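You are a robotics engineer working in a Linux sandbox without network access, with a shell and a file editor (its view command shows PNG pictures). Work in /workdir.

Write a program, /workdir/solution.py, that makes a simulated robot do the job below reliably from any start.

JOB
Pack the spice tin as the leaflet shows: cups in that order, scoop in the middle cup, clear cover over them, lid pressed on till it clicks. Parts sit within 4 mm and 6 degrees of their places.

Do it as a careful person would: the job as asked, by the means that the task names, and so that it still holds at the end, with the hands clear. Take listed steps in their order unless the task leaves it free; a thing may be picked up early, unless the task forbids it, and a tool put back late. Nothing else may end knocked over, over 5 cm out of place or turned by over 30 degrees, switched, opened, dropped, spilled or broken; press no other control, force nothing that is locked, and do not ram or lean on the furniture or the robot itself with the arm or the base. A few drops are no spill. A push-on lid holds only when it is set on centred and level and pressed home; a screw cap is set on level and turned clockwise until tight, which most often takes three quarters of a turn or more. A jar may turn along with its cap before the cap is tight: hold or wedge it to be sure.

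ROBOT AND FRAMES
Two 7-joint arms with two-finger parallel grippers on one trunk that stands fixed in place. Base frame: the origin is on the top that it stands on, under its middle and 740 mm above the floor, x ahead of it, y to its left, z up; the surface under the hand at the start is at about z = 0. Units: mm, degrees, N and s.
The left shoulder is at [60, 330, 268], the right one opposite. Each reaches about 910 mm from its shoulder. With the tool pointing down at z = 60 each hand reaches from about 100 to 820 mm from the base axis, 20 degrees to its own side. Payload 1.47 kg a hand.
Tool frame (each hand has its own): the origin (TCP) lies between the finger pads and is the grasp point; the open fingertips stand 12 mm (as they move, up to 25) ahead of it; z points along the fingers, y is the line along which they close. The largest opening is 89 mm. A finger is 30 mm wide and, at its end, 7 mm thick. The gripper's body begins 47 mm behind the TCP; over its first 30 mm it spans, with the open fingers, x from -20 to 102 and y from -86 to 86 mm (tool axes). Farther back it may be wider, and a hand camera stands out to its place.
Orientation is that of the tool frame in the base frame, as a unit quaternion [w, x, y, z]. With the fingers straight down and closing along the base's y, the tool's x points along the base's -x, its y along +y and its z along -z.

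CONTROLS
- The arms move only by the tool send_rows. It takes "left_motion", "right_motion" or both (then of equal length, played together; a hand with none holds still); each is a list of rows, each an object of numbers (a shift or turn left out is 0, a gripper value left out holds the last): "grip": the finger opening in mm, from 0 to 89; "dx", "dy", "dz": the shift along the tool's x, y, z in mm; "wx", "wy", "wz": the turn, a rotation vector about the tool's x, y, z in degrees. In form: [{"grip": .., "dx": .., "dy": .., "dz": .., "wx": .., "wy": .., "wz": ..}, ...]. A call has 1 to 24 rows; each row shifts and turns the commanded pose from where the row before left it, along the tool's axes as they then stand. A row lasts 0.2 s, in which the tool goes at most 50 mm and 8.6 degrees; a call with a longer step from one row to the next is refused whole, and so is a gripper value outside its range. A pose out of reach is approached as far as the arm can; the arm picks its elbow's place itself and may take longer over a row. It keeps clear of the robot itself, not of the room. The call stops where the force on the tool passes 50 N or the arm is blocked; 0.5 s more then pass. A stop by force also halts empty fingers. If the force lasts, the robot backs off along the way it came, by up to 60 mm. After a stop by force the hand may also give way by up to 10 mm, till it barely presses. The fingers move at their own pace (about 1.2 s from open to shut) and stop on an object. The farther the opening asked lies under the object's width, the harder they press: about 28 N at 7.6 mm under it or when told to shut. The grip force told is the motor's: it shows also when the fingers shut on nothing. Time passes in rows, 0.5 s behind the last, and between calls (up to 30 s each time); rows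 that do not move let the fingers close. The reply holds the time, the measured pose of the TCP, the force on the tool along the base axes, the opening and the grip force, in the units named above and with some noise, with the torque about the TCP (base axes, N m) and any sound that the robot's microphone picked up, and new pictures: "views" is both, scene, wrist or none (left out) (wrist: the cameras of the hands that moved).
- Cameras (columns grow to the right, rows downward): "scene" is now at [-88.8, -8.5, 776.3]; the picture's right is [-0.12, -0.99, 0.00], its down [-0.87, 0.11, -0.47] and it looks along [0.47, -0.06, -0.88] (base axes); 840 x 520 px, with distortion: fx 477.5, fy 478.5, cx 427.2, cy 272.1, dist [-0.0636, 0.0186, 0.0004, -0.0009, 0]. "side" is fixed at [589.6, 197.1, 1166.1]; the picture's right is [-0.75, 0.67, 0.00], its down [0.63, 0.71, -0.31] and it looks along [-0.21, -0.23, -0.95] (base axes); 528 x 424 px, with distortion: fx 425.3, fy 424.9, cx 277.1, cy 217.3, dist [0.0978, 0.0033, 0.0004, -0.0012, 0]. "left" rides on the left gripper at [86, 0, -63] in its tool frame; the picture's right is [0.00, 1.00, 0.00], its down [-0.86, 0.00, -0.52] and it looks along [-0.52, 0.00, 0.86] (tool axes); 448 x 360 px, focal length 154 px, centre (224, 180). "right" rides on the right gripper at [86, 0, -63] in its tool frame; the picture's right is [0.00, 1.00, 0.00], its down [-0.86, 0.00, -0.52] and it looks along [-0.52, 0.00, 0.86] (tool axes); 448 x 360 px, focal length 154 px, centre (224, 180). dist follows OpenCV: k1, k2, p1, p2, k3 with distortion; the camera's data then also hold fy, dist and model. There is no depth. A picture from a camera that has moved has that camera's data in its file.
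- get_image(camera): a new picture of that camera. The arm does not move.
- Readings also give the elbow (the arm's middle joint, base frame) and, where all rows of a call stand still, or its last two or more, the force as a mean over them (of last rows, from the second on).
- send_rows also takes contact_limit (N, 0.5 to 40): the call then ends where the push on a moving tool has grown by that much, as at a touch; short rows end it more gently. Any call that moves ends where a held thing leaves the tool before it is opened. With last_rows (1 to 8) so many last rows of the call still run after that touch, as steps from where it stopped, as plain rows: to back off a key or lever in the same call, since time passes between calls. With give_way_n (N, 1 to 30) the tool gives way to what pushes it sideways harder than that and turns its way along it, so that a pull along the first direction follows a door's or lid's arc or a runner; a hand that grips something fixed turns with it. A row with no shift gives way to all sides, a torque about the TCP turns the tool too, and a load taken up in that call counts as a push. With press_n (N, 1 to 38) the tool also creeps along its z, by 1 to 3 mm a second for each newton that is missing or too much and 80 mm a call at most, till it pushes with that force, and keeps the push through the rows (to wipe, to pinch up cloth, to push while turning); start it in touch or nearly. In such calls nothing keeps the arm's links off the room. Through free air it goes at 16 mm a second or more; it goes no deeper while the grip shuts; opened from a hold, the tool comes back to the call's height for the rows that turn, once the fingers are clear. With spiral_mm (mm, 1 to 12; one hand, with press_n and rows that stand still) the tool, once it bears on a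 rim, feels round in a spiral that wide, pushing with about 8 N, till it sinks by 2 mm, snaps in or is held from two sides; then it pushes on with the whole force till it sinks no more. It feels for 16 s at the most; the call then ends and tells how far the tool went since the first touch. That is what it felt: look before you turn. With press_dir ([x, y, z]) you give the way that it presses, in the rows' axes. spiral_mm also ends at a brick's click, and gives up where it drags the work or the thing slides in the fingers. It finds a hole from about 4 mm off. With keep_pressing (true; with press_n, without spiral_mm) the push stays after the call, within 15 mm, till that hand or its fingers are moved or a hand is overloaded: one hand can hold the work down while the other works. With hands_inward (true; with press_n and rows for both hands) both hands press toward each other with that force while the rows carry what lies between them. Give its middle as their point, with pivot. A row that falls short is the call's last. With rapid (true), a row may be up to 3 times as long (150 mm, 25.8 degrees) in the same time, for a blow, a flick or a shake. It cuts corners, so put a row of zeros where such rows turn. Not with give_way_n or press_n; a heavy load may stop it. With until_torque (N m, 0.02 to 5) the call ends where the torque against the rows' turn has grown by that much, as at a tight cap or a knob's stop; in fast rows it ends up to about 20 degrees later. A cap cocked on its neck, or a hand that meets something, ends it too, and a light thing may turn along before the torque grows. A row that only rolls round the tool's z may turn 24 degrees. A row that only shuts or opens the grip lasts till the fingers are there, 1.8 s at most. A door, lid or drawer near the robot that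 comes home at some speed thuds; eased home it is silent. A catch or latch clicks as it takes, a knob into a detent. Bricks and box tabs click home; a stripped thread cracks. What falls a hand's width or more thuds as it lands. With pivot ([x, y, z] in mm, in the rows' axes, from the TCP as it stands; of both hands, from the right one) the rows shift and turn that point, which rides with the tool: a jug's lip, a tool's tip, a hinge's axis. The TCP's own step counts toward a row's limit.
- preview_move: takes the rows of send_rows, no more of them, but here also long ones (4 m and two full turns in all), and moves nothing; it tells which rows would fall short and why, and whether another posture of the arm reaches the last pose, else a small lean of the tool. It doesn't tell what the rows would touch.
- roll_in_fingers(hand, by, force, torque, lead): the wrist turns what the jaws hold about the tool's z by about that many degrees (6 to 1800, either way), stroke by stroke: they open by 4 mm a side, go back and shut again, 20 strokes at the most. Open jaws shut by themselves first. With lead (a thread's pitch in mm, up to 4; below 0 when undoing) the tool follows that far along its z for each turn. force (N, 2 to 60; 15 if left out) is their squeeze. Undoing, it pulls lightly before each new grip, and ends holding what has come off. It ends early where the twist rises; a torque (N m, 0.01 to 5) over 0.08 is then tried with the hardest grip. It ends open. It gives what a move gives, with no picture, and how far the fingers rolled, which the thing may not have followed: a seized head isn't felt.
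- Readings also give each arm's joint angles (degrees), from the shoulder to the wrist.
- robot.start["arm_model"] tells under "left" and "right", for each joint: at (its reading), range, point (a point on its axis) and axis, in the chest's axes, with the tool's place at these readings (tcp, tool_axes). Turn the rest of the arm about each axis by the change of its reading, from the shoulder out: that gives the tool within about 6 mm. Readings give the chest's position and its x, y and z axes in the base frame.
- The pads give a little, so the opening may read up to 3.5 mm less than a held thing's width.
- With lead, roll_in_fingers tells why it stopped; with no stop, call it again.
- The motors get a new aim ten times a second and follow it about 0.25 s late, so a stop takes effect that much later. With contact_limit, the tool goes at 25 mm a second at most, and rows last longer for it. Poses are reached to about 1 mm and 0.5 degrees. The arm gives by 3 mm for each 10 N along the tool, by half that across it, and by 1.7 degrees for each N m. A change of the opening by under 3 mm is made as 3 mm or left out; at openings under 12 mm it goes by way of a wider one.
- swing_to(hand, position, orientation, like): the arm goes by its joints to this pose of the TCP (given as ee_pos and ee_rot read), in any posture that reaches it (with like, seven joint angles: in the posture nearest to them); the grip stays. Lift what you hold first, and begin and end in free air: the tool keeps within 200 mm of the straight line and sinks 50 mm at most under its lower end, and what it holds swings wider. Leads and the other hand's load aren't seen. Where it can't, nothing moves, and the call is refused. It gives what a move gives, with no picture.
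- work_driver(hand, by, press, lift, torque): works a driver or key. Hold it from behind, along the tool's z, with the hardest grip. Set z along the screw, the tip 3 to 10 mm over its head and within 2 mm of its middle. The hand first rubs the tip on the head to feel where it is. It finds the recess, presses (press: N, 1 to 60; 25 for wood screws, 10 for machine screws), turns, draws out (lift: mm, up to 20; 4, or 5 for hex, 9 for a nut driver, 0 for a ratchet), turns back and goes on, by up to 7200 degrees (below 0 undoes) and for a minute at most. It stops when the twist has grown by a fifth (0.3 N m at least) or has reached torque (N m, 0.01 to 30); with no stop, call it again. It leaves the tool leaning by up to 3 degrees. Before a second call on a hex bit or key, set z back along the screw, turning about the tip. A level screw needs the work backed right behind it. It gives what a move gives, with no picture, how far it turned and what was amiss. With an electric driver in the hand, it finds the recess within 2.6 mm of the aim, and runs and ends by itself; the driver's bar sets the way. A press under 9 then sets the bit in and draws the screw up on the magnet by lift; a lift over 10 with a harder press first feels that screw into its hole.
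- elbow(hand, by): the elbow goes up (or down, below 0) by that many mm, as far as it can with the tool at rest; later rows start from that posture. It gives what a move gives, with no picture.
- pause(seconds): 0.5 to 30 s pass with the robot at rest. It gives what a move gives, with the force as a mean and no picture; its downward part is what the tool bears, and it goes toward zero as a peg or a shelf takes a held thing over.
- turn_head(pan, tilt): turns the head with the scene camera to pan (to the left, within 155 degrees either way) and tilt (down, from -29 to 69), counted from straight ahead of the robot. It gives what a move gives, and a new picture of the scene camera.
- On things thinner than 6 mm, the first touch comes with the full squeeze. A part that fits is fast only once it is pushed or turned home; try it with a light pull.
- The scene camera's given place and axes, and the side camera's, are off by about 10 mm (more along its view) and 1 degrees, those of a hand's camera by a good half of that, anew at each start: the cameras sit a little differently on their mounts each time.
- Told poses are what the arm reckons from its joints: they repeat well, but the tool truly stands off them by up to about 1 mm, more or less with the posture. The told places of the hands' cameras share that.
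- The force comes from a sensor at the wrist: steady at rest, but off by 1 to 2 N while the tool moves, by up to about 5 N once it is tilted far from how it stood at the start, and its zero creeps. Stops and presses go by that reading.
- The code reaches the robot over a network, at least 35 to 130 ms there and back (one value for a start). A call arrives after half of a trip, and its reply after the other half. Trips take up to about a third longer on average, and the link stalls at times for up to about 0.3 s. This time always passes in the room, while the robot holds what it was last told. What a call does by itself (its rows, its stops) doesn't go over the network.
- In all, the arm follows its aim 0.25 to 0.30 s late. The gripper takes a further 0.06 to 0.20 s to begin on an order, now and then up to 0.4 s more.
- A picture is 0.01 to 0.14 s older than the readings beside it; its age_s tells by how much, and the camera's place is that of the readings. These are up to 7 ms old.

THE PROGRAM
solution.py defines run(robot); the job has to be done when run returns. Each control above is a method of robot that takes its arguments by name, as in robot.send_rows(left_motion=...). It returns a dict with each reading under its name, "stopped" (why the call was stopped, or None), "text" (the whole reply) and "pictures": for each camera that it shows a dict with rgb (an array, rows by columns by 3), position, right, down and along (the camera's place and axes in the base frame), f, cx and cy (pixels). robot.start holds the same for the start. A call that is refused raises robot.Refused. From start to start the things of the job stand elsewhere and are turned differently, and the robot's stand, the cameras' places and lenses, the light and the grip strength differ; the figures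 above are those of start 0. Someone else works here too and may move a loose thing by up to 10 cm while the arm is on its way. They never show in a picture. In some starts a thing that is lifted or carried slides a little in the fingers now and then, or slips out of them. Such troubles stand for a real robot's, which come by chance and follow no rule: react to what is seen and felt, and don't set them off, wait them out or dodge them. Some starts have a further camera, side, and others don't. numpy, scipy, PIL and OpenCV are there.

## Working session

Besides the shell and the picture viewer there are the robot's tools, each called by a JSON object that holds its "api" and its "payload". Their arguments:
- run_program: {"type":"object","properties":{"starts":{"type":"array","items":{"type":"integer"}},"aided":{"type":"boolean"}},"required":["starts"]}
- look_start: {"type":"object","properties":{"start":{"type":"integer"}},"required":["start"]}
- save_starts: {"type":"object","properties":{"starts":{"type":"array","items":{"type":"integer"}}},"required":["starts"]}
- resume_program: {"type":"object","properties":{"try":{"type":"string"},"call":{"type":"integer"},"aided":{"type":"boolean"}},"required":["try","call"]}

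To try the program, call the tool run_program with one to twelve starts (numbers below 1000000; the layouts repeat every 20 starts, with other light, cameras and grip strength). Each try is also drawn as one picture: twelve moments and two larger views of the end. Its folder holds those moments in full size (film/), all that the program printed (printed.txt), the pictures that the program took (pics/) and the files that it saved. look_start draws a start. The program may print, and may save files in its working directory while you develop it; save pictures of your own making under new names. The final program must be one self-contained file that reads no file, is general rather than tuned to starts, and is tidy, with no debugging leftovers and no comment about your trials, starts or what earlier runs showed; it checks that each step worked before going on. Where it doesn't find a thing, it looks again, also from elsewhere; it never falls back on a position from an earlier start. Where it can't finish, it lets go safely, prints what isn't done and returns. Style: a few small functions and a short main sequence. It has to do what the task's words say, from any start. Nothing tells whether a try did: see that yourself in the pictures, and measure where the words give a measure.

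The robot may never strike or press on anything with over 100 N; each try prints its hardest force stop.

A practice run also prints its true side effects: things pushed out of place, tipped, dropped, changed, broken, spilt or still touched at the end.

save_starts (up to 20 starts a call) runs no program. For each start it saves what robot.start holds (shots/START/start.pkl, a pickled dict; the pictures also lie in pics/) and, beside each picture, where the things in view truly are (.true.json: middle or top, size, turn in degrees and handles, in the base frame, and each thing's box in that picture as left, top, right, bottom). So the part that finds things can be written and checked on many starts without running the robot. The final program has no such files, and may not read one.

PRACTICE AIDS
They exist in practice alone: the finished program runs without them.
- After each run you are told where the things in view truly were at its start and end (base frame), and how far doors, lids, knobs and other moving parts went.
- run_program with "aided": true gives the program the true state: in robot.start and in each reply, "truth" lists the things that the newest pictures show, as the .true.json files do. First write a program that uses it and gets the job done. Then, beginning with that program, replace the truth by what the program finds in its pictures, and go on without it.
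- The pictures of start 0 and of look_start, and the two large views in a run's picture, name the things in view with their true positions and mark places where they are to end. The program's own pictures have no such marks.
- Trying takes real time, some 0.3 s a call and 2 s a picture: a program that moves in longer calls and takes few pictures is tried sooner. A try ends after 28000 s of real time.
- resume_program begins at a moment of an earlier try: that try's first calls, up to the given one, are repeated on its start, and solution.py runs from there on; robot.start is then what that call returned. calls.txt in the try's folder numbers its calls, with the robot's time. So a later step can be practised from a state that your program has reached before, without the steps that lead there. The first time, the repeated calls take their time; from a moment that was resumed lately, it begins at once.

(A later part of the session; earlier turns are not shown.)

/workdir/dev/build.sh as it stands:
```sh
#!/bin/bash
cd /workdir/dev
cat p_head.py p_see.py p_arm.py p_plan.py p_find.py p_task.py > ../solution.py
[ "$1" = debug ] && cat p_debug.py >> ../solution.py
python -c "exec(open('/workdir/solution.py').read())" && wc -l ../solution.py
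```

```bash
cd /workdir; cat dev/p_arm.py dev/p_plan.py
```

```text
def tool_axes(pose):
    return Rotation.from_euler("ZYX", [pose[3], pose[4], 180], degrees=True).as_matrix()


def fingertip(width):
    """How far the fingertips stand ahead of the TCP at this opening."""
    return np.sqrt(55.0 ** 2 - (width / 2 - 8.9) ** 2) - 30.0


def between(way, step, turn):
    """Evenly spaced poses along a way, without its first."""
    poses = []
    for start, end in zip(way, way[1:]):
        count = int(max(np.linalg.norm((end - start)[:3]) / step, np.linalg.norm((end - start)[3:]) / turn)) + 1
        poses += list(np.linspace(start, end, count + 1)[1:])
    return poses


# offset and turn: the held part's spot, counted from the hand's pose; origin: the pose in which it was taken
Load = namedtuple("Load", "name grip offset turn origin")


class Arm:
    """One arm, with the pose that it was last told to take and what it holds."""

    def __init__(self, robot, side):
        self.robot, self.side, self.sign = robot, side, 1 if side == "left" else -1
        self.base = np.array(robot.start["arm_model"][side]["point"][0][:2])
        self.rest = np.array([250, self.sign * 620, 380, self.sign * 90, 0], float)
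        self.mount, self.load, self.bad_grasps = np.zeros(6), None, []
        self.parked = self.stopped = self.heard_click = False
        self.take(robot.start, afresh=True)

    def take(self, reply, afresh=False):
        self.reply, self.width = reply, reply[self.side + "_width"]
        self.position = np.array(reply[self.side + "_ee_pos"])
        self.heard_click |= "snap" in str(reply.get("heard"))
        self.axes = Rotation.from_quat(np.roll(reply[self.side + "_ee_rot"], -1)).as_matrix()
        if afresh:
            wound = bearing(self.position[:2] - self.base) + self.sign * reply[self.side + "_joint angles"][6]
            yaw, lean, _ = Rotation.from_matrix(self.axes).as_euler("ZYX", degrees=True)
            self.pose = np.array([*self.position, wound + wrap(yaw - wound), lean])

    def send(self, rows, **options):
        self.take(self.robot.send_rows(**{self.side + "_motion": rows}, **options))
        return self.reply

    def settle(self):
        self.take(self.send([{}, {}]), afresh=True)

    def rows(self, poses):
        rows, position, axes = [], self.position, self.axes
        for pose in poses:
            turn = Rotation.from_matrix(axes.T @ tool_axes(pose)).as_rotvec(degrees=True)
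            rows.append(dict(zip(("dx", "dy", "dz", "wx", "wy", "wz"), map(float, (*axes.T @ (pose[:3] - position), *turn)))))
            position, axes = pose[:3], tool_axes(pose)
        return rows

    def can_follow(self, way):
        rows = self.rows(between([self.pose, *way], 1000, 90))
        try:
            return "short" not in self.robot.preview_move(**{self.side + "_motion": rows})["text"]
        except self.robot.Refused:
            return False

    def follow(self, *way, step=40, grip=None, **options):
        """Go through these poses; tells whether the hand got to the last one."""
        self.parked = False
        poses = between([self.pose, *way], step, 6.5)
        for first in range(0, len(poses), 23):
            batch = poses[first:first + 23]
            rows, leeway = self.rows(batch) + [{}], min(9, 3 + 0.012 * step * len(batch))
            if grip is not None:
                rows[0]["grip"] = float(grip)
            self.stopped, self.pose = self.send(rows, **options)["stopped"], batch[-1]
            twist = Rotation.from_matrix(self.axes.T @ tool_axes(self.pose)).magnitude()
            if self.stopped or np.linalg.norm(self.position - self.pose[:3]) > leeway or np.degrees(twist) > 2:
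                self.settle()
                return False
        return True

    def go(self, *way, **options):
        if not self.follow(*way, **options):
            self.check_load()
            raise Trouble(f"the {self.side} hand did not get through")

    def rise(self, z, step=15):
        if self.pose[2] < z - 1:
            self.go(at_height(self.pose, z), step=step)

    def lift_elbow(self):
        """An elbow that has sagged sideways keeps the hand from going down near the arm's foot."""
        if self.reply[self.side + "_elbow"][2] < 470:
            self.take(self.robot.elbow(hand=self.side, by=300))

    def swing_to_rest(self):
        """Go by the joints, into the plain posture with the elbow up."""
        out = float(bearing(self.rest[:2] - self.base))
        like = [-self.sign * out, 0, 0, 110, 0, 110, 90 - self.sign * out]
        orientation = np.roll(Rotation.from_matrix(tool_axes(self.rest)).as_quat(), 1)
        self.robot.swing_to(hand=self.side, position=self.rest[:3].tolist(), orientation=orientation.tolist(), like=like)
        self.settle()
        self.parked = True

    def grip(self, width):
        self.send([{"grip": float(np.clip(width, 0, 88))}])

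    def look(self):
        return View(self.robot.get_image(camera=self.side)["pictures"][self.side], self.mount)

    def holds(self):
        return self.load is not None and self.width > self.load.grip.width - 4

    def check_load(self):
        if self.load and not self.holds():
            raise Trouble(f"the {self.load.name} has left the fingers")

    def load_spot(self):
        return np.array([*(self.position + self.axes @ self.load.offset), self.pose[3] + self.load.turn])

    def wrist_room(self, pose):
        """How far the wrist keeps from the shoulder and from the column under it."""
        along = tool_axes(pose)[:, 2]
        wrist = pose[:3] - 247 * along - [*self.base, 268]
        from_shoulder = np.hypot(wrist @ along, np.linalg.norm(np.cross(wrist, along)) - 76)
        return min(from_shoulder, np.linalg.norm(wrist[:2]) - 40)


class World:
    """The robot and what is known of the things on the table."""

    def __init__(self, robot):
        self.robot, self.arms = robot, [Arm(robot, "left"), Arm(robot, "right")]
        self.spots, self.leaflet, self.packed = {}, None, set()

    def place(self, name):
        """The spot at which a part belongs."""
        tin = self.spots["tin"]
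        if name == "scoop":
            return np.array([*(tin[:2] + GRIPS[name].along * heading(tin[3] + 90)), PARTS[name].seat, tin[3] - 90])
        offset = RING_RADIUS * heading(tin[3] + RING[name]) if name in RING else 0
        return np.array([*(tin[:2] + offset), PARTS[name].seat, 0])

    def misfit(self, name):
        return np.linalg.norm((self.spots[name] - self.place(name))[:3])

    def in_place(self, name):
        """The scoop hardly shows against the turmeric, so its last look counts for less."""
        if name == "scoop":
            return self.misfit(name) < 8 and abs(wrap(self.spots[name][3] - self.place(name)[3])) < 15
        return any(arm.heard_click for arm in self.arms) if name == "lid" else self.misfit(name) < 3.6

    def in_tin(self, spot):
        return "tin" in self.spots and apart(spot, self.spots["tin"]) < PARTS["tin"].radius


def hand_balls(width, load=None):
    """Balls (x, y, z, radius in the tool's axes) that together fill the hand and the rim of its load."""
    tip = fingertip(width)
    finger = ((3.5, tip - 4, 4), (4, tip - 14, 5), (7, tip - 28, 8), (14, tip - 48, 13), (26, -64, 17))
    balls = [(x, side * (width / 2 + out), z, r) for side in (-1, 1) for x in (-11, 0, 11) for out, z, r in finger]
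    balls += [(x, y, -62, 15) for x in (30, 60, 87) for y in (-10, 10)] + [(0, 0, z, 55) for z in (-105, -150, -200, -260)]
    if load:
        balls += [(x, y, z, 4) for x, y, z in ring(PARTS[load].radius - 4, tip + GRIPS[load].up - 4, 18)[:, :3]]
    return np.array(balls, float)


def fixed_gaps(world, points):
    """How far points are from the leaflet, the wall behind it and the robot's feet."""
    behind, aside = ((points[:, :2] - world.leaflet[:2]) @ heading(world.leaflet[3] + turn) for turn in (0, 90))
    gaps = [np.maximum.reduce([np.abs(aside) - 210, 0.89 * (0.5 * points[:, 2] - behind), points[:, 2] - 265]), 205 - behind]
    gaps += [np.maximum(apart(points, arm.base) - 65, points[:, 2] - 150) for arm in world.arms]
    return np.min([*gaps, apart(points, np.zeros(2)) - 60], axis=0)


def loose_gaps(world, points, name):
    """How far points are from the loose things other than this one."""
    gaps = []
    for other, spot in world.spots.items():
        beside = apart(points, spot) - PARTS[other].radius
        if other != name:
            gaps.append(np.maximum(np.abs(beside + 1) - 1 if other == "tin" else beside, points[:, 2] - spot[2] - PARTS[other].height))
    return np.min(gaps, axis=0)


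def clearance(world, poses, balls, name=None):
    """The least gap between the hand and the fixed things; with a name, also the loose ones but that."""
    points = np.vstack([pose[:3] + balls[:, :3] @ tool_axes(pose).T for pose in poses])
    gaps = fixed_gaps(world, points)
    if name:
        gaps = np.minimum(gaps, loose_gaps(world, points, name))
    return (gaps - np.tile(balls[:, 3], len(poses))).min()


def exposure(world, name, start, ends):
    """The lengths of straight legs, where a stretch with the load over other things counts fivefold."""
    points = np.linspace(start[:2], ends, 30)
    over = [apart(points, spot) < PARTS[other].radius + PARTS[name].radius for other, spot in world.spots.items() if other != name]
    return apart(start, ends) * (1 + 4 * np.any(over, axis=0).mean(axis=0))


def routes(world, arm, start, end, width, load=None):
    """Ways from start to end, by one corner at most, that keep off the fixed things; the best first."""
    corners = np.vstack([(start + end)[:2] / 2, table_around(np.array([310, 0, 0, 0]), (180, 690), 30)[:, :2]])
    costs = sum(exposure(world, load, pose, corners) if load else apart(pose, corners) for pose in (start, end))
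    costs[0] -= 20
    balls = hand_balls(width, load)
    least_gap = min(20, *(clearance(world, [pose], balls) - 2 for pose in (start, end)))
    least_room = min(160, *(arm.wrist_room(pose) - 3 for pose in (start, end)))
    for corner in corners[np.argsort(costs)[:300]]:
        via = start + (end - start) * apart(start, corner) / (apart(start, corner) + apart(end, corner) + 1e-6)
        via[:2] = corner
        poses = between([start, via, end], 25, 15)
        if min(map(arm.wrist_room, poses)) >= least_room and clearance(world, poses, balls) >= least_gap:
            yield [via, end]


def travel(world, arm, end, grip=None):
    """Bring the hand to a pose above the things on the table."""
    load = arm.load and arm.load.name
    for way in islice(routes(world, arm, arm.pose, end, max(arm.width, grip or 0), load), 0, 40, 8):
        if arm.can_follow(way):
            arm.go(*way, step=30 if load else 40, grip=grip)
            return arm.lift_elbow()
    raise Trouble(f"the {arm.side} hand finds no way")


def park(world, arm):
    """Take an empty hand up and aside, where it hides nothing."""
    if not arm.parked:
        try:
            arm.rise(150, step=30)
            travel(world, arm, arm.rest)
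        except Trouble:
            arm.follow(at_height(arm.pose, arm.rest[2]))
            arm.swing_to_rest()
        arm.parked = True


def make_room(world, arm):
    for other in world.arms:
        if other is not arm:
            park(world, other)


def arms_for(world, spot):
    """The arms that can work at a spot: the nearer one first, but at the tin the one that is there."""
    arms = [arm for arm, other in (world.arms, world.arms[::-1]) if apart(spot, other.base) > 200]
    return sorted(arms, key=lambda arm: apart(spot, arm.base) + 1000 * (arm.parked and world.in_tin(spot)))


def grasp_pose(spot, grip, yaw, lean):
    """A leaning hand grips with the lower corners of its fingertips."""
    tips = spot[:3] + [*(grip.along * heading(spot[3])), grip.up]
    return np.array([*(tips - tool_axes([0, 0, 0, yaw, lean]) @ [lean / 3, -grip.aside, fingertip(grip.width)]), yaw, lean])


def stances(world, arm, name, spot, grip, lean=0, yaws=None):
    """Poses in which the hand has room for this grip at a spot, each with its cost."""
    if yaws is None:
        yaws = spot[3] + np.arange(0, 360, 180 if grip.along else 15)
    out, options = bearing(spot[:2] - arm.base), []
    for winding in wrap(np.asarray(yaws) - out):
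        pose = grasp_pose(spot, grip, out + winding, lean)
        gap = clearance(world, [pose], hand_balls(grip.opening), name)
        failed = [bad for bad in arm.bad_grasps if apart(pose, bad) < 15 and bad[4] == lean]
        if gap > 2 and abs(winding) < 170 and 132 + 15 * len(failed) < arm.wrist_room(pose) < 625 and len(failed) < 3:
            alike = sum(abs(wrap(2 * (pose[3] - bad[3]))) < 50 for bad in failed)
            options.append((2 * max(0, abs(winding) - 120) + 10 * max(0, 20 - gap) + 100 * alike, pose))
    return options


def free_spot(world, arm, name):
    """A bare patch of table near the tin that both arms can work at."""
    spots = table_around(np.array([310, 0, 0, 0]), (170, 700), 10)
    gaps = np.minimum(fixed_gaps(world, spots) - 20, loose_gaps(world, spots, name)) - PARTS[name].radius
    from_tin = apart(spots, world.spots["tin"])
    usable = (gaps > 12) & (from_tin > 110) & (from_tin < 340) & (apart(spots, arm.base) < 560)
    usable &= np.all([apart(spots, one.base) > 225 for one in world.arms], axis=0)
    if not usable.any():
        raise Trouble(f"there is no room to set the {name} down")
    costs = apart(spots, world.spots[name]) + 6 * np.maximum(0, 45 - gaps)
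    return np.array([*spots[usable][costs[usable].argmin(), :3], world.place(name)[3]])


# over: the pose that the part is carried to; packs: whether that is over the tin or over a free spot
Move = namedtuple("Move", "name arm grip grasp over packs")


def moves(world, arm, name, grip, lean, packs):
    """Ways to take a part with this grip and carry it on, the best first."""
    spot, carry = world.spots[name], PARTS[name].carry
    goal = at_height(world.place(name), carry) if packs else free_spot(world, arm, name)
    if packs and name in RING:
        inward = bearing((world.spots["tin"] - goal)[:2])
        ends = [(cost + extra, pose) for yaw, extra in ((inward, 0), (inward + 180, 100))
                for cost, pose in stances(world, arm, name, goal, grip, lean, [yaw])]
    else:
        ends = stances(world, arm, name, goal, grip, lean)
    options = []
    for (cost, grasp), (more, end) in product(stances(world, arm, name, spot, grip, lean), ends):
        if not grip.along or abs(wrap(end[3] - grasp[3] - goal[3] + spot[3])) < 1:
            cost += more + 0.3 * abs(end[3] - grasp[3]) + 0.1 * abs(grasp[3] - arm.pose[3])
            options.append((cost, Move(name, arm, grip, grasp, at_height(end, end[2] - goal[2] + carry), packs)))
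    return [move for _, move in sorted(options, key=lambda option: option[0])]


def hover(grasp, extra=0):
    return at_height(grasp, max(grasp[2] + 25, 75) + extra)


def in_reach(world, move):
    name, arm, grip, grasp, over, packs = move
    down = at_height(over, over[2] - PARTS[name].carry + PARTS[name].seat * packs - 5)
    lifted = at_height(grasp, max(over[2], grasp[2] + 15))
    there = next(routes(world, arm, arm.pose, hover(grasp, 35), grip.opening), None)
    onward = next(routes(world, arm, lifted, over, grip.width, name), None)
    return there and onward and arm.can_follow([*there, grasp, lifted, *onward, down])


def plan(world, name):
    """Choose how to pack a part; failing that, how to fetch it to where it can be taken better."""
    usual, spare = GRIPS[name], SPARE_GRIPS.get(name, GRIPS[name])
    for grip, lean, packs in ((usual, 0, True), *product((usual, spare), (0, 18, 26, 34), [False])):
        for arm in arms_for(world, world.spots[name]):
            for move in moves(world, arm, name, grip, lean, packs)[:18:3]:
                make_room(world, arm)
                if in_reach(world, move):
                    return move
    raise Trouble(f"no hand reaches the {name}")
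```

```bash
cd /workdir; cat dev/p_find.py dev/p_task.py
```

```text
def visit(world, spot, height=125):
    """Bring a hand over a spot, as near as it can go."""
    lookout = Grip(88, 88, 0, 0, 0, height)
    for arm in arms_for(world, spot):
        outward = spot[:2] - arm.base
        above = np.array([*(arm.base + outward * max(1, 205 / np.linalg.norm(outward))), 0, arm.pose[3]])
        options = stances(world, arm, None, above, lookout)
        for _, pose in sorted(options, key=lambda option: option[0] + 0.3 * abs(option[1][3] - arm.pose[3]))[:12:3]:
            make_room(world, arm)
            with suppress(Trouble):
                arm.rise(110)
                travel(world, arm, pose, grip=88)
                return arm
    raise Trouble("no hand gets there to look")


def look_from(world, arm, spot, yaw, z, ahead, aside=0):
    """A list with the picture taken when the spot lies so far ahead of the hand; empty if it cannot get there."""
    pose = np.array([*(spot[:2] - ahead * heading(yaw) - aside * heading(yaw + 90)), z, yaw, 0])
    if clearance(world, [pose], hand_balls(88)) > 25:
        with suppress(Trouble):
            travel(world, arm, pose, grip=88)
            return [arm.look()]
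    return []


def vantage_views(world):
    """Pictures of the table from one place after another."""
    for arm in world.arms:
        park(world, arm)
    yield View(world.robot.get_image(camera="scene")["pictures"]["scene"])
    for arm in world.arms:
        yield arm.look()
    for x, y in ((300, 560), (330, 300), (280, 60), (280, -60), (330, -300), (300, -560)):
        with suppress(Trouble):
            yield visit(world, np.array([x, y, 0, 0]), 280).look()


def search(world, names, missed=()):
    """Look for things all over the table, though not where they were missed or where others stand."""
    spots = table_around(np.array([350, 0, 0, 0]), (320, 850), 4)
    taken = [(spot, PARTS[other].radius) for other, spot in world.spots.items() if other not in names]
    for spot, radius in taken + [(spot, 40) for spot in missed]:
        spots = spots[apart(spots, spot) > radius]
    best = dict.fromkeys(names, -1)
    for view in vantage_views(world):
        for name in names:
            spot, score = glimpse(view, name, spots)
            if score > best[name]:
                best[name], world.spots[name] = score, spot
        if min(best.values()) > 0.5:
            break


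def fit_mount(views, tin):
    """The camera's mount and the tin's spot that agree with all these views, and the worst misfit."""
    rim, look = np.array([0, 0, PARTS["tin"].height]), LOOKS["tin"]
    seen = [locate(view, "tin", glimpse(view, "tin", table_around(tin, 100))[0], 15, 32) for view in views]
    views, seen = [view for view, spot in zip(views, seen) if spot is not None], [spot for spot in seen if spot is not None]
    if len(views) < 3:
        return np.zeros(6), tin, np.inf
    guess = np.array([0, 0, 0, 0, 0, 0, *tin[:2]])
    for _ in range(3):
        local = [(spot[:3] + rim - view.position) @ view.axes for view, spot in zip(views, seen)]

        def misfit(x):
            offsets = [view.set_mount(x[:6]).position + view.axes @ one - rim - [*x[6:], 0] for view, one in zip(views, local)]
            return np.concatenate([*offsets, x[:6] / [16, 16, 24, 1.2, 1.2, 1.2]])

        guess = least_squares(misfit, guess).x
        worst, tin = np.abs(misfit(guess)[:-6]).max(), np.array([*guess[6:], 0, tin[3]])
        seen = [refine(view, look, tin, rise=True)[0] for view in views]
    return guess[:6], tin, worst


def calibrate(world, arm):
    """Look at the tin from several sides to learn how this hand's camera really sits."""
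    make_room(world, arm)
    for _ in range(3):
        views = []
        for winding, *where in ((-60, 250, 30, 0), (-75, 140, 25, 45), (-20, 175, 0, -10), (30, 140, 25, -45), (75, 115, 45, 0)):
            tin = world.spots["tin"]
            views += look_from(world, arm, tin, bearing(tin[:2] - arm.base) + arm.sign * winding, *where)
            if len(views) == 1:
                world.spots["tin"] = glimpse(views[0], "tin", table_around(tin, 120))[0]
        mount, world.spots["tin"], worst = fit_mount(views, world.spots["tin"])
        if worst < 2.5:
            arm.mount = mount
            return views
        search(world, ["tin"])
    raise Trouble(f"the {arm.side} camera does not find the tin")


def survey(world):
    """Find the leaflet, the tin and the parts, and calibrate the hands' cameras."""
    for arm in world.arms:
        arm.follow(at_height(arm.pose, arm.rest[2]), grip=88)
    for arm in world.arms:
        arm.swing_to_rest()
    world.leaflet = find_leaflet([next(vantage_views(world))], np.array([520, 0, 0, 0]), (120, 400, 0, 15), (6, 8, 1, 3))
    search(world, ["tin"])
    views = [view for arm in world.arms for view in calibrate(world, arm)]
    world.leaflet = find_leaflet(views, world.leaflet, (30, 40, 0, 4), (2, 3, 1, 0.8))
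    search(world, ORDER)


def see_tin(world, view):
    """Bring the tin's spot up to date; if it has been moved, the cups in it tell how it has turned."""
    old = world.spots["tin"]
    for reach in (6, 110):
        new = locate(view, "tin", old, reach)
        if new is not None:
            break
    else:
        raise Trouble("the tin does not show")
    world.spots["tin"], cups = new, world.packed & set(RING)
    if apart(new, old) > 8 and cups:
        turned = new + grid((0, 0, 0, 28), (1, 1, 1, 0.5))
        places = {name: placed(np.array([[*(RING_RADIUS * heading(RING[name])), CUP.seat]]), turned)[:, 0] for name in cups}
        scores = sum(edge_score(view, LOOKS[name], np.c_[places[name], turned[:, 3]]) for name in cups)
        world.spots["tin"] = turned[scores.argmax()]
        world.spots.update({name: world.place(name) for name in world.packed})


def see(world, view, name, reach):
    """Bring a part's spot up to date; tells whether it shows in the view."""
    spot = world.spots[name]
    if spot[2]:
        spot = locate(view, name, spot, 10)
    else:
        spot = locate(view, name, glimpse(view, name, table_around(spot, reach))[0], 10, turn=180)
    if spot is not None and not spot[2] and world.in_tin(spot):
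        spot = locate(view, name, at_height(spot, CUP.seat), 10)
    if spot is not None:
        world.spots[name] = spot
    return spot is not None


def see_fallen(world, view, name):
    """Look for a part that may lie in the tin or on top of other things."""
    spot = locate(view, name, at_height(world.spots[name], 22), 110, 24, turn=180)
    if spot is not None and spot[2] < 15:
        spot = locate(view, name, at_height(spot, CUP.seat if world.in_tin(spot) else 0), 15)
    if spot is not None:
        world.spots[name] = spot
    return spot is not None


def sight(world, arm, name):
    """Take a new picture and bring a part and its neighbours up to date; tells whether it shows."""
    view = arm.look()
    near_tin = apart(world.spots[name], world.spots["tin"]) < 190
    if world.in_tin(world.spots[name]) and name != "lid":
        see_tin(world, view)
    for other in ORDER:
        if other != name and other not in world.packed and apart(world.spots[other], arm.position) < 200:
            see(world, view, other, 45)
    if world.in_tin(world.spots[name]) and name in CUPS:
        for other in world.packed - {name}:
            if see(world, view, other, 0) and not world.in_place(other):
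                world.packed.remove(other)
    return see(world, view, name, 110) or (near_tin and see_fallen(world, view, name))


def find(world, name):
    """Look at a part from close by, searching the table if it is not there; gives the arm that sees it."""
    missed = []
    for _ in range(3):
        with suppress(Trouble):
            arm = visit(world, world.spots[name])
            if sight(world, arm, name):
                return arm
        missed.append(world.spots[name])
        search(world, [name], missed)
    world.spots[name] = missed[0]
    raise Trouble(f"the {name} is nowhere to be seen")


def aim(world, move):
    """Bring the open fingers right over the part; gives the pose in which to grip it."""
    name, arm, grip, grasp = move[:4]
    travel(world, arm, hover(grasp, 35), grip=grip.opening)
    for _ in range(4):
        if not sight(world, arm, name):
            raise Trouble(f"the {name} is no longer there")
        spot = world.spots[name]
        turn = wrap(2 * (spot[3] - grasp[3])) / 2 if grip.along else 0
        grasp = grasp_pose(spot, grip, grasp[3] + turn, grasp[4])
        if apart(grasp, move.grasp) > 25 or abs(turn) > 20 or clearance(world, [grasp], hand_balls(grip.opening), name) < 0:
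            raise Trouble(f"the {name} has been moved")
        if np.linalg.norm(hover(grasp)[:3] - arm.position) < 2.5 and abs(turn) < 5:
            return grasp
        arm.go(hover(grasp), step=20)
    raise Trouble(f"the {name} does not keep still")


def pick(world, move):
    name, arm, grip = move[:3]
    arm.bad_grasps.append(move.grasp)
    grasp, spot = aim(world, move), world.spots[name]
    if not arm.follow(grasp, step=5, contact_limit=5):
        if arm.position[2] > grasp[2] + 4 or not arm.stopped:
            raise Trouble(f"the fingers meet something beside the {name}")
        arm.go(at_height(arm.pose, arm.position[2] + 2))
    arm.grip(grip.width - 12)
    if arm.width < grip.width - 4 or (grip is GRIPS[name] and arm.width > grip.width + 4):
        raise Trouble(f"the fingers have missed the {name}")
    arm.bad_grasps.pop()
    offset = arm.axes.T @ (spot[:3] - arm.position)
    arm.load = Load(name, grip, np.array([offset[0], -grip.aside, offset[2]]), spot[3] - grasp[3], grasp)
    arm.rise(max(move.over[2], grasp[2] + 15))


def pose_over_place(world, arm):
    """Look at the tin and at the held part; gives the pose that brings the part over its place."""
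    name, view = arm.load.name, arm.look()
    if name == "lid" and see(world, view, "cover", 0):
        world.spots["tin"][:2] = world.spots["cover"][:2]
    elif name != "lid":
        see_tin(world, view)
    else:
        raise Trouble("the cover does not show through the lid")
    held = None if name in ("scoop", "cover") else locate(view, name, arm.load_spot(), 8)
    error = world.place(name) - (arm.load_spot() if held is None else held)
    return np.array([*(arm.position[:2] + error[:2]), arm.pose[2], arm.pose[3] + wrap(error[3]) * (name == "scoop"), 0])


def align(world, arm):
    """Correct the hand till two looks agree; gives their mean."""
    pose = pose_over_place(world, arm)
    for _ in range(4):
        arm.go(pose, step=20)
        before, pose = pose, pose_over_place(world, arm)
        if np.linalg.norm(pose - before) < 3.5:
            return (pose + before) / 2
    raise Trouble(f"the {arm.load.name} does not come over its place")


def lower(arm, pose, z):
    """Go down gently from this pose till the load touches or its foot is at z; gives the height of the foot."""
    arrived = arm.follow(pose, at_height(pose, arm.position[2] + z - arm.load_spot()[2]), step=2.5, contact_limit=3)
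    arm.check_load()
    if not (arrived or arm.stopped):
        raise Trouble(f"the {arm.side} hand cannot go down there")
    return arm.load_spot()[2]


def let_go(world, arm, spot):
    world.spots[arm.load.name], wider, arm.load = spot, arm.load.grip.release, None
    arm.grip(arm.width + wider)
    arm.settle()
    arm.follow(at_height(arm.pose, max(arm.pose[2] + 25, 110)), step=10)


def seat(arm):
    """Circle under a light push, so that a cover or lid on the rim slips in; then push a lid till it clicks."""
    way = np.vstack([[0, 0], 2.5 * heading(np.arange(23) * 32.7).T, [0, 0]])
    arm.send([{"dx": dx, "dy": dy} for dx, dy in np.diff(way, axis=0).tolist()], press_n=3)
    for force in (24, 34):
        if arm.load.name == "lid" and arm.load_spot()[2] < PARTS["lid"].seat + 4.5 and not arm.heard_click:
            arm.send([{}] * 12, press_n=force, give_way_n=2)
    arm.send([{}] * 8, press_n=1, give_way_n=1)
    arm.settle()
    arm.check_load()


def put_in(world, arm):
    """Set the held part down at its place."""
    name = arm.load.name
    fall = PARTS[name].fall if world.packed else 0
    foot = lower(arm, align(world, arm), PARTS[name].seat + (fall or -5))
    if name in ("cover", "lid") and foot < PARTS["tin"].height + 3:
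        seat(arm)
    if name == "lid" and not arm.heard_click:
        world.packed.discard("cover")
        raise Trouble("the lid does not click; the cover may ride on the rim")
    if arm.load_spot()[2] > PARTS[name].seat + fall + (2.5 if name == "cover" else 4.5):
        raise Trouble(f"the {name} does not go in")
    let_go(world, arm, world.place(name))


def nudge(world, arm, name):
    """Slide a cup to its place with the fingers spread inside its rim."""
    start, end = (np.array([*spot[:2], 39 + fingertip(26), arm.pose[3], 0]) for spot in (world.spots[name], world.place(name)))
    arm.go(at_height(start, 90), grip=18)
    arm.go(start, step=2.5, contact_limit=3)
    arm.grip(27.5)
    arm.follow(end, step=1, contact_limit=5)
    arm.grip(20)
    arm.rise(110, step=10)


def set_down(world, arm, pose):
    """Carry the held part over this pose and set it down there."""
    arm.rise(arm.pose[2] + PARTS[arm.load.name].carry - arm.load_spot()[2])
    travel(world, arm, at_height(pose, arm.pose[2]))
    lower(arm, arm.pose, -5)
    let_go(world, arm, at_height(arm.load_spot(), 0))


def recover(world, arm):
    """After trouble: put back what the hand still holds, and get the fingers clear."""
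    arm.settle()
    if arm.holds():
        with suppress(Trouble, world.robot.Refused):
            set_down(world, arm, arm.load.origin)
            see_tin(world, visit(world, world.spots["tin"]).look())
    if arm.holds():
        with suppress(Trouble):
            lower(arm, arm.pose, -5)
    if arm.load:
        world.spots[arm.load.name], arm.load = at_height(arm.load_spot(), 0), None
    arm.grip(arm.width + 10)
    arm.follow(at_height(arm.pose, max(arm.pose[2], 120)), step=10)


def handle(world, name):
    """Take one step toward getting a part packed, and look at the outcome."""
    arm = find(world, name)
    if name == "cover" or not (world.in_place(name) or name in CUPS and world.misfit(name) < 12):
        move = plan(world, name)
        pick(world, move)
        if not move.packs:
            return set_down(world, move.arm, move.over)
        travel(world, move.arm, move.over)
        put_in(world, move.arm)
        arm = find(world, name)
    if name in CUPS and 2.3 < world.misfit(name) < 12:
        nudge(world, arm, name)
        find(world, name)
    if world.in_place(name):
        world.packed.add(name)


def pack(world, names):
    """Pack these parts in their order, taking one up again if it is seen out of place."""
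    tries = dict.fromkeys(names, 0)
    while name := next((name for name in names if name not in world.packed), None):
        tries[name] += 1
        if tries[name] > 9:
            raise Trouble(f"the {name} does not get to its place")
        try:
            handle(world, name)
        except (Trouble, world.robot.Refused) as trouble:
            print(f"Trying again, as {trouble}.")
            for arm in world.arms:
                if not arm.parked:
                    recover(world, arm)


def run(robot):
    world = World(robot)
    try:
        survey(world)
        for names in (CUPS, ["scoop"], ["cover", "lid"]):
            pack(world, names)
    except (Trouble, robot.Refused) as trouble:
        print(f"Giving up, as {trouble}. Not packed: {', '.join(name for name in ORDER if name not in world.packed)}.")
    for arm in world.arms:
        with suppress(Trouble, robot.Refused):
            park(world, arm)
```

```bash
cd /workdir; cat dev/p_debug.py; echo -------; cat dev/f1.py; echo ------; cat dev/fall.py; echo -----; cat dev/inject.py; echo -----; cat dev/x_data.py
```

```text
import pickle as _pickle, time as _time, traceback as _tb, sys as _sys, builtins as _b
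_NAMES = {"lentil": "red lentil cup", "fennel": "fennel seed cup", "cumin": "cumin seed cup", "urad": "urad dal cup", "mustard": "mustard seed cup",
          "chilli": "chilli powder cup", "turmeric": "turmeric cup", "scoop": "brass spice scoop", "cover": "clear inner cover", "lid": "spice tin lid", "tin": "round spice tin"}
_run = run
np.set_printoptions(suppress=True, precision=1, linewidth=200)
_clock, _lines, _G = [0.0, 0], [], {}


def note(*a):
    _lines.append(" ".join(map(str, ("%6.1f #%d" % tuple(_clock), *(round(float(x), 2) if isinstance(x, (float, np.floating)) else x for x in a)))))


def print(*a):
    note("PRINT", *a)
    if a != _G.get("said"):
        _b.print("#%d" % _clock[1], *(str(x).replace("Trying again, as the", "") for x in a))
    _G["said"] = a


def _true(name):
    t = _G["spy"].T.get(_NAMES[name])
    if t is None:
        return np.full(4, np.nan)
    return np.array([*(t["centre"][:2] - (9 * heading(t["yaw"]) if name == "scoop" else 0 * heading(0))), t["foot_top_z"][0], t["yaw"] if name == "scoop" else 0.])


def _err(name, spot):
    e = spot - _true(name)
    e[3] = wrap(e[3]) if name == "scoop" else 0
    return e


def _tilt(name):
    return (_G["spy"].T.get(_NAMES[name]) or {}).get("tilt")


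class _Spy:
    def __init__(self, robot):
        self._r, self.start, self.Refused, self.T, self.log, self.last = robot, robot.start, robot.Refused, {}, [], robot.start
        self._see(robot.start, "start")

    def _see(self, rep, what):
        if "t" in rep:
            _clock[0] = rep["t"]; self.last = rep
        truth = rep.get("truth") or []
        for t in truth:
            old = self.T.get(t["name"])
            if old and old["foot_top_z"][0] < 3 and t["foot_top_z"][0] < 3 and np.hypot(*(np.subtract(old["centre"], t["centre"])[:2])) > 3:
                note("TRUTH moved", t["name"], old["centre"], t["centre"], old["yaw"], t["yaw"])
            self.T[t["name"]] = t
        if rep.get("heard"):
            note("HEARD", rep["heard"])
        if rep.get("stopped") and "as much as was asked" not in rep["stopped"]:
            note("STOPPED", rep["stopped"][:150], rep.get("left_ee_pos"), rep.get("right_ee_pos"))
        f, tag, name = _sys._getframe(), [], ""
        while f:
            if f.f_code.co_name in ("align", "aim", "find", "search", "calibrate", "survey") or f.f_code.co_name.startswith("look_") and f.f_code.co_name != "look_from":
                tag.append(f.f_code.co_name); name = name or f.f_locals.get("name", "")
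            f = f.f_back
        for cam, pic in (rep.get("pictures") or {}).items():
            w = _G.get("world")
            mount = next((a.mount for a in w.arms if a.side == cam), np.zeros(6)) if w else np.zeros(6)
            self.log.append(dict(tag=((tag or ["start"])[0] + " " + name).strip(), cam=cam, pic=pic, call=_clock[1], truth={t["name"]: t for t in truth}, used=mount.copy(),
                                 spots={k: v.copy() for k, v in w.spots.items()} if w else {},
                                 state={k: v for k, v in self.last.items() if k not in ("pictures", "truth", "text", "arm_model")}))

    def __getattr__(self, name):
        def call(**k):
            _clock[1] += 1
            rep = getattr(self._r, name)(**k)
            if name == "preview_move" and "short" in rep["text"]:
                note("preview:", rep["text"][:150])
            self._see(rep, name)
            if name == "send_rows" and "out of reach" in rep["text"]:
                note("SHORT", [l for l in rep["text"].split("\n") if "out of reach" in l][0][50:200])
            if name == "send_rows" and "press_n" in k:
                side = "left" if "left_motion" in k else "right"
                note("press", {a: b for a, b in k.items() if "motion" not in a}, rep[side + "_ee_pos"], rep[side + "_ft_force"], rep[side + "_width"], rep["stopped"], [l for l in rep["text"].split("\n") if "spiral" in l or "touch" in l])
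            return rep
        return call


def _wrap(holder, fn, report):
    old = holder[fn] if isinstance(holder, dict) else getattr(holder, fn)

    def new(*a, **k):
        r = old(*a, **k)
        try:
            report(r, *a, **k)
        except Exception:
            note("DEBUG FAILED", fn, _tb.format_exc()[-300:])
        return r
    holder.__setitem__(fn, new) if isinstance(holder, dict) else setattr(holder, fn, new)


_g = globals()
_wrap(World, "__init__", lambda r, w, robot: _G.update(world=w))
_wrap(Arm, "follow", lambda r, arm, *way, **k: note("  follow", arm.side, way[-1], "" if r else "FAILED", "miss", arm.position - way[-1][:3], arm.width))
_wrap(Arm, "grip", lambda r, arm, w: note("  grip", w, arm.width))
_wrap(_g, "fit_mount", lambda r, views, tin: note("MOUNT", len(views), r[0], "tin err", _err("tin", r[1]), "worst", r[2]))
_wrap(_g, "search", lambda r, w, names, missed=(): note("SEARCH", {n: round(float(np.linalg.norm(_err(n, w.spots[n])[:2]))) if _NAMES[n] in _G["spy"].T else None for n in names}))
_wrap(_g, "sight", lambda r, w, arm, name: note("sight", name, r, w.spots[name], "err", _err(name, w.spots[name]), "tilt", _tilt(name),
                                                *(("off place", w.spots[name] - w.place(name)) if w.in_tin(w.spots[name]) else ())))
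_wrap(_g, "plan", lambda m, w, name: note("PLAN", name, m.arm.side, m.grip.width, m.grasp, m.over, "packs" if m.packs else "ASIDE"))
_wrap(_g, "lower", lambda r, arm, pose, z: note("lower", arm.load.name, z, r, arm.reply[arm.side + "_ft_force"], arm.reply[arm.side + "_torque"]))
_wrap(_g, "locate", lambda r, view, name, spot, reach, rise=0, turn=0: _sys._getframe(2).f_code.co_name in ("pose_over_place", "see_tin") and note("  held" if name != "tin" else "  tin", name, None if r is None else (_err(name, r), r - spot), _tilt(name)))
_wrap(_g, "nudge", lambda r, w, arm, name: note("NUDGE", name))
_wrap(_g, "see_fallen", lambda r, w, view, name: note("FALLEN", name, r, w.spots[name], _true(name), _tilt(name)))


_wrap(Arm, "lift_elbow", lambda r, arm: arm.reply[arm.side + "_elbow"][2] < 470 and note("  elbow stays low", arm.reply[arm.side + "_elbow"]))


def _report():
    tin, out, bad = _true("tin"), [], False
    w = _G["world"]
    w.spots["tin"] = np.array([*tin[:3], w.spots["tin"][3]])
    for name in ORDER:
        e = _true(name) - w.place(name)
        out.append("%s %.1f" % (name[:3], np.linalg.norm(e[:2])) + (" z%+.0f" % e[2] if abs(e[2]) > 1.5 else "") + (" %+.0fdeg" % wrap(e[3]) if name == "scoop" else ""))
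        bad |= not (np.linalg.norm(e[:2]) < 4 and abs(e[2]) < 2 and (name != "scoop" or abs(wrap(e[3])) < 6))
    print("BAD" if bad else "GOOD", ", ".join(out), "turn %.0f" % w.spots["tin"][3])


def run(robot):
    spy = _G["spy"] = _Spy(robot)
    try:
        _run(spy)
        spy.get_image(camera="scene")
        _report()
    except Exception:
        print(_tb.format_exc())
    for e in spy.log:
        e["pic"] = {k: v for k, v in e["pic"].items() if k != "rgb"} | {"png": cv2.imencode(".png", e["pic"]["rgb"])[1].tobytes()}
    _pickle.dump(spy.log, open("log.pkl", "wb"))
    open("notes.txt", "w").write("\n".join(_lines) + "\n")
    _b.print("END t %.0f cpu %.1f" % (_clock[0], _time.process_time()))
-------
from fall import *
import time
def edge_field(view, known, blur):
    tones = cv2.GaussianBlur(view.tones, (0, 0), 0.8)
    slopes = (cv2.Scharr(tones, -1, 1, 0) + 1j * cv2.Scharr(tones, -1, 0, 1)) / 32
    field = (slopes ** 2).mean(axis=-1)
    field = field / (np.abs(field) + SAT ** 2)
    field = np.dstack([field.real, field.imag]).astype(np.float32)
    for rim in known:
        pixels = view.pixels(rim)
        cv2.polylines(field, [np.int32(np.c_[pixels.real, pixels.imag] * 16)], True, (0, 0), 4, shift=4)
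    return cv2.GaussianBlur(field, (0, 0), blur)
def unit(v): return v/np.linalg.norm(v,axis=-1,keepdims=True)
ARC=heading(np.linspace(0,180,8)).T
NEAR=np.vstack([np.c_[27.8*ARC,np.zeros(8)],[[-27,0,-10],[-26,0,-20],[-25,0,-30]],np.c_[24*ARC[::-1],np.full(8,-40)],[[25,0,-30],[26,0,-20],[27,0,-10]]])
OPEN=np.vstack([NEAR,np.c_[27.8*ARC*[1,-1],np.zeros(8)]]);SHUT=np.vstack([NEAR,[[27.8,0,0]],np.c_[24*ARC*[1,-1],np.full(8,-40)][1:]])
def axis_of(p):
    t=np.linalg.norm(p[:,3:],axis=1,keepdims=True)+1e-6
    return np.c_[p[:,3:]/t*np.sin(np.radians(t)),np.cos(np.radians(t))]
def outline(view,p):
    axis=axis_of(p); sight=view.position-p[:,:3]
    across=unit(np.cross(axis,sight)); frame=np.stack([across,np.cross(across,axis),axis],1)
    return p[:,None,:3]+np.where(((axis*sight).sum(1)>0)[:,None,None],OPEN,SHUT)@frame
def score(views,fields,p):
    def one(p):
        total=0
        for v,f in zip(views,fields):
            px=v.pixels(outline(v,p)); mid,along=(px[:,1:]+px[:,:-1])/2,np.diff(px)
            e=cv2.remap(f,mid.real,mid.imag,cv2.INTER_LINEAR)
            total=total-((e[...,0]-1j*e[...,1])*along**2/(np.abs(along)**2+1)).real.mean(1)
        return total/len(views)
    return in_batches(one,p)
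def lowest(p):
    t=np.radians(np.linalg.norm(p[:,3:],axis=1))
    return np.minimum(p[:,2]-40*np.cos(t)-24*np.sin(t),p[:,2]-28*np.sin(t))
def fit(views,known,centre,N=100000):
    rng=np.random.default_rng(0)
    tilt=np.minimum(rng.uniform(0,130,N),84)
    p=np.c_[centre[:2]+rng.uniform(-140,140,(N,2)),np.zeros(N),tilt[:,None]*heading(rng.uniform(0,360,N)).T]
    p[:,2]=np.where(tilt==84,2,np.maximum(2,rng.uniform(-20,50,N)))-lowest(p)
    for blur,keep in SCHED:
        fields=[edge_field(v,known,blur) for v in views]
        s=score(views,fields,p)-(lowest(p)<-3)-(lowest(p)>52)
        o=np.argsort(-s)[:keep]; best=p[o]
        p=np.vstack([best,(best[:,None]+rng.normal(0,blur*np.array([1,1,1,2.5,2.5]),(keep,KIDS//keep,5))).reshape(-1,5)])
    return best[0],s[o[0]]
SAT=0.03;KIDS=20000;SCHED=[(3,2000),(2.5,1000),(2,500),(1.5,200),(1,50),(.7,10),(.5,1)]
def known_rims(e,name):
    K=[ring(27.3,39.5,32)[:,:3]+s[:3] for n,s in e['spots'].items() if n in CUPS and n!=name]
    return K+[ring(88,48,64)[:,:3]+e['spots']['tin'][:3]]
if __name__=='__main__':
    ims=[];lab=[]
    for b,name,t,far,near in cases():
        e=far[0]; c=e['spots'][name]
        for E,cc in ((far,c),(near,np.array(t['centre']))):
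            V=[view(e) for e in E]; t0=time.time()
            p,s=fit(V,known_rims(e,name),cc)
            print(b[-2:],name[:3],'err',p[:3]-20*axis_of(p[None])[0]-t['centre'],'tilt %.0f/%d'%(np.hypot(*p[3:]),t['tilt']),'head %.0f'%bearing(p[3:]),'score %.2f'%s,'%.0fs'%(time.time()-t0),end=' | ')
        print()
------
from vis import *
def cases():
    for b,L in runs('032*'):
        name=[n for n in CUPS if L[-1]['T'].get(n,{}).get('tilt',0)>8]
        if not name: continue
        name=name[0]; t=L[-1]['T'][name]
        E=[e for e in L if e['tag'] in('look_from','look_toppled') and e['T'].get(name,{}).get('tilt',0)>8 and e['cam']!='scene']
        far=[e for e in E if e['state'][e['cam']+'_ee_pos'][2]>150]; near=[e for e in E if e['state'][e['cam']+'_ee_pos'][2]<150]
        if E: yield b,name,t,far,near
if __name__=='__main__':
    ims=[];lab=[]
    for b,name,t,far,near in cases():
        print(b,name,t['centre'],t['tilt'],len(far),len(near))
        for e in (near+[None]*4)[:4]:
            ims.append(crop(e,view(e),np.array(t['centre']),55,200) if e else np.zeros((200,200,3),np.uint8)); lab.append('%s %s t%d'%(b[-2:],name[:3],t['tilt']))
    mont(ims,8,'/workdir/view/a.png',1,lab)
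-----


_travel0, _rng = travel, None


class _Done(Exception):
    pass


def _drop(world, arm, end):
    way = next(routes(world, arm, arm.pose, end, arm.width, arm.load.name))
    poses = between([arm.pose, *way], 30, 6.5)
    near = [k for k, p in enumerate(poses) if apart(p, world.spots["tin"]) < 135] or [0]
    k = max(near[_rng.integers(len(near))] - 1, 0)
    first = max(k - 12, 0)
    if first:
        arm.go(*poses[:first], step=31)
    rows = arm.rows(poses[first:k + 2])
    rows[k - first]["grip"] = arm.width + 10.
    arm.send(rows)
    arm.grip(arm.load.grip.width - 12)
    arm.settle()
    arm.look()
    name = arm.load.name
    _b.print("DROP", name, "at r %.0f" % apart(poses[k], world.spots["tin"]), "-> r %.0f" % apart(_true(name), _true("tin")), "away %.0f" % apart(_true(name), arm.position),
             "z", _G["spy"].T[_NAMES[name]]["centre"][2], "tilt", _tilt(name))


def travel(world, arm, end, grip=None):
    global _rng
    if _rng is None:
        _rng = np.random.default_rng(int(abs(world.robot.start["left_ee_pos"][0]) * 1000 + abs(world.robot.start["right_ee_pos"][1]) * 10))
        _G["first"], _G["drops"] = _rng.integers(7), 0
    if arm.load and arm.load.name in DROPPED and ORDER.index(arm.load.name) >= _G["first"] and world.in_tin(end) and _G["drops"] < MOST and _rng.random() < CHANCE:
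        _G["drops"] += 1
        _drop(world, arm, end)
        after_drop(world, arm)
        arm.check_load()
    return _travel0(world, arm, end, grip)


def after_drop(world, arm):
    pass
-----


DROPPED, MOST, CHANCE = CUPS, 7, 1


def look_toppled(world, arm, spot, z):
    out = bearing(spot[:2] - arm.base)
    for winding in sorted((-135, -45, 45, 135), reverse=arm.pose[3] > out):
        look_from(world, arm, spot, out + winding, z, -25)


def after_drop(world, arm):
    name = arm.load.name
    if _tilt(name) > 8:
        recover(world, arm)
        look_toppled(world, arm, arm.pose.copy(), 170)
        look_toppled(world, arm, _true(name), 115)
        raise _Done


_run1 = _run


def _run(robot):
    with suppress(_Done):
        _run1(robot)
_report = lambda: None
```

```bash
cd /workdir; dev/build.sh debug; cd dev; cat vis.py common.py | head -80; python fall.py; time python f1.py
```

```text
1072 ../solution.py
import sys,glob,os; sys.path.insert(0,'/workdir/dev')
import data as _d
from data import load,mont,NAMES
exec(open('/workdir/dev/p_head.py').read()+open('/workdir/dev/p_see.py').read())
np.set_printoptions(suppress=True,precision=2,linewidth=170)
def runs(*pats):
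    for pat in pats:
      for d in sorted(glob.glob('/workdir/runs/'+pat)):
        b=os.path.basename(d)
        if not os.path.exists(d+'/log.pkl'): continue
        if b<'013': yield from _d.runs(b); continue
        L=load(d+'/log.pkl'); T={}
        for e in L:
            T.update(e['truth']); e['T']={k:T[v] for k,v in NAMES.items() if v in T}; e['T']['leaflet']=T.get('leaflet'); e['mount']=e['used']; e['run']=b
        yield b,L
def tspot(t,name): 
    return np.array([*(t['centre'][:2]-(9*heading(t['yaw']) if name=='scoop' else 0*heading(0))),t['foot_top_z'][0],t['yaw'] if name=='scoop' else 0.])
def view(e): return View(e['pic'],e['mount'][:6])
def tyaw(e): return Rotation.from_quat(np.roll(e['state'][e['cam']+'_ee_rot'],-1)).as_euler('ZYX',degrees=True)[0]
def px(v,P):
    q=(P-v.position)@v.axes; return q[:,:2]/q[:,2:]*v.picture['f']+[v.picture['cx'],v.picture['cy']]
def crop(e,v,P,k,size=240,marks=()):
    c=px(v,np.array([P[:3]]))[0]; s=size/(2*k)
    M=np.array([[-s,0,size/2+s*c[0]],[0,-s,size/2+s*c[1]]]); im=cv2.warpAffine(np.ascontiguousarray(e['pic']['rgb'][:,:,::-1]),M,(size,size),flags=cv2.INTER_CUBIC)
    for Q,col in marks:
        for u in px(v,Q): cv2.circle(im,tuple(int(round(x)) for x in M@[*u,1]),1,col,-1)
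    return im
import json,pickle,glob,numpy as np,cv2
def truth(s):
    T={}
    for f in glob.glob(f'/workdir/shots/{s}/pics/*.true.json'):
        for t in json.load(open(f))['things']: T[t['name']]=t
    return T
def start(s): return pickle.load(open(f'/workdir/shots/{s}/start.pkl','rb'))
032_start69 turmeric [345.0, 46.0, 30.0] 84 4 4
032_start70 turmeric [323.0, -59.0, 48.0] 35 4 4
032_start71 cumin [276.0, 75.0, 30.0] 84 4 4
032_start73 cumin [254.0, 72.0, 26.0] 84 4 4
032_start74 lentil [392.0, -266.0, 30.0] 84 4 4
032_start75 cumin [213.0, 103.0, 54.0] 11 3 4
032_start79 chilli [471.0, 211.0, 26.0] 84 4 3
032_start80 urad [341.0, 41.0, 30.0] 41 4 4
69 tur err [ 0.38 -1.4  -2.18] tilt 83/84 head -89 score 0.38 2s | 69 tur err [-0.19 -0.7  -2.09] tilt 85/84 head -86 score 0.37 2s | 
70 tur err [ 2.18  0.06 -1.67] tilt 34/35 head 58 score 0.48 2s | 70 tur err [ 0.86 -1.45 -0.16] tilt 37/35 head 60 score 0.48 2s | 
71 cum err [ 0.51 -0.58 -0.39] tilt 82/84 head 98 score 0.45 2s | 71 cum err [-0.33 -0.04 -0.02] tilt 83/84 head 95 score 0.49 2s | 
73 cum err [-1.35  1.16 -1.57] tilt 83/84 head 171 score 0.53 2s | 73 cum err [-1.19  1.58 -2.11] tilt 81/84 head 171 score 0.65 2s | 
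74 len err [-0.78  1.01 -1.81] tilt 83/84 head 129 score 0.49 2s | 74 len err [-0.44  1.32 -1.22] tilt 84/84 head 131 score 0.54 2s | 
75 cum err [ 0.52 -0.04 -1.44] tilt 13/11 head -91 score 0.49 2s | 75 cum err [-1.68  0.15 -2.29] tilt 10/11 head -60 score 0.54 2s | 
79 chi err [-0.11  0.74 -2.82] tilt 83/84 head 7 score 0.65 2s | 79 chi err [-0.33  1.08 -1.41] tilt 83/84 head 8 score 0.72 2s | 
80 ura err [-0.11 -0.56 -1.42] tilt 37/41 head 94 score 0.57 2s | 80 ura err [-0.43 -0.24 -1.36] tilt 39/41 head 92 score 0.55 2s | 
real	0m38.350s
user	0m36.323s
sys	0m1.901s
```

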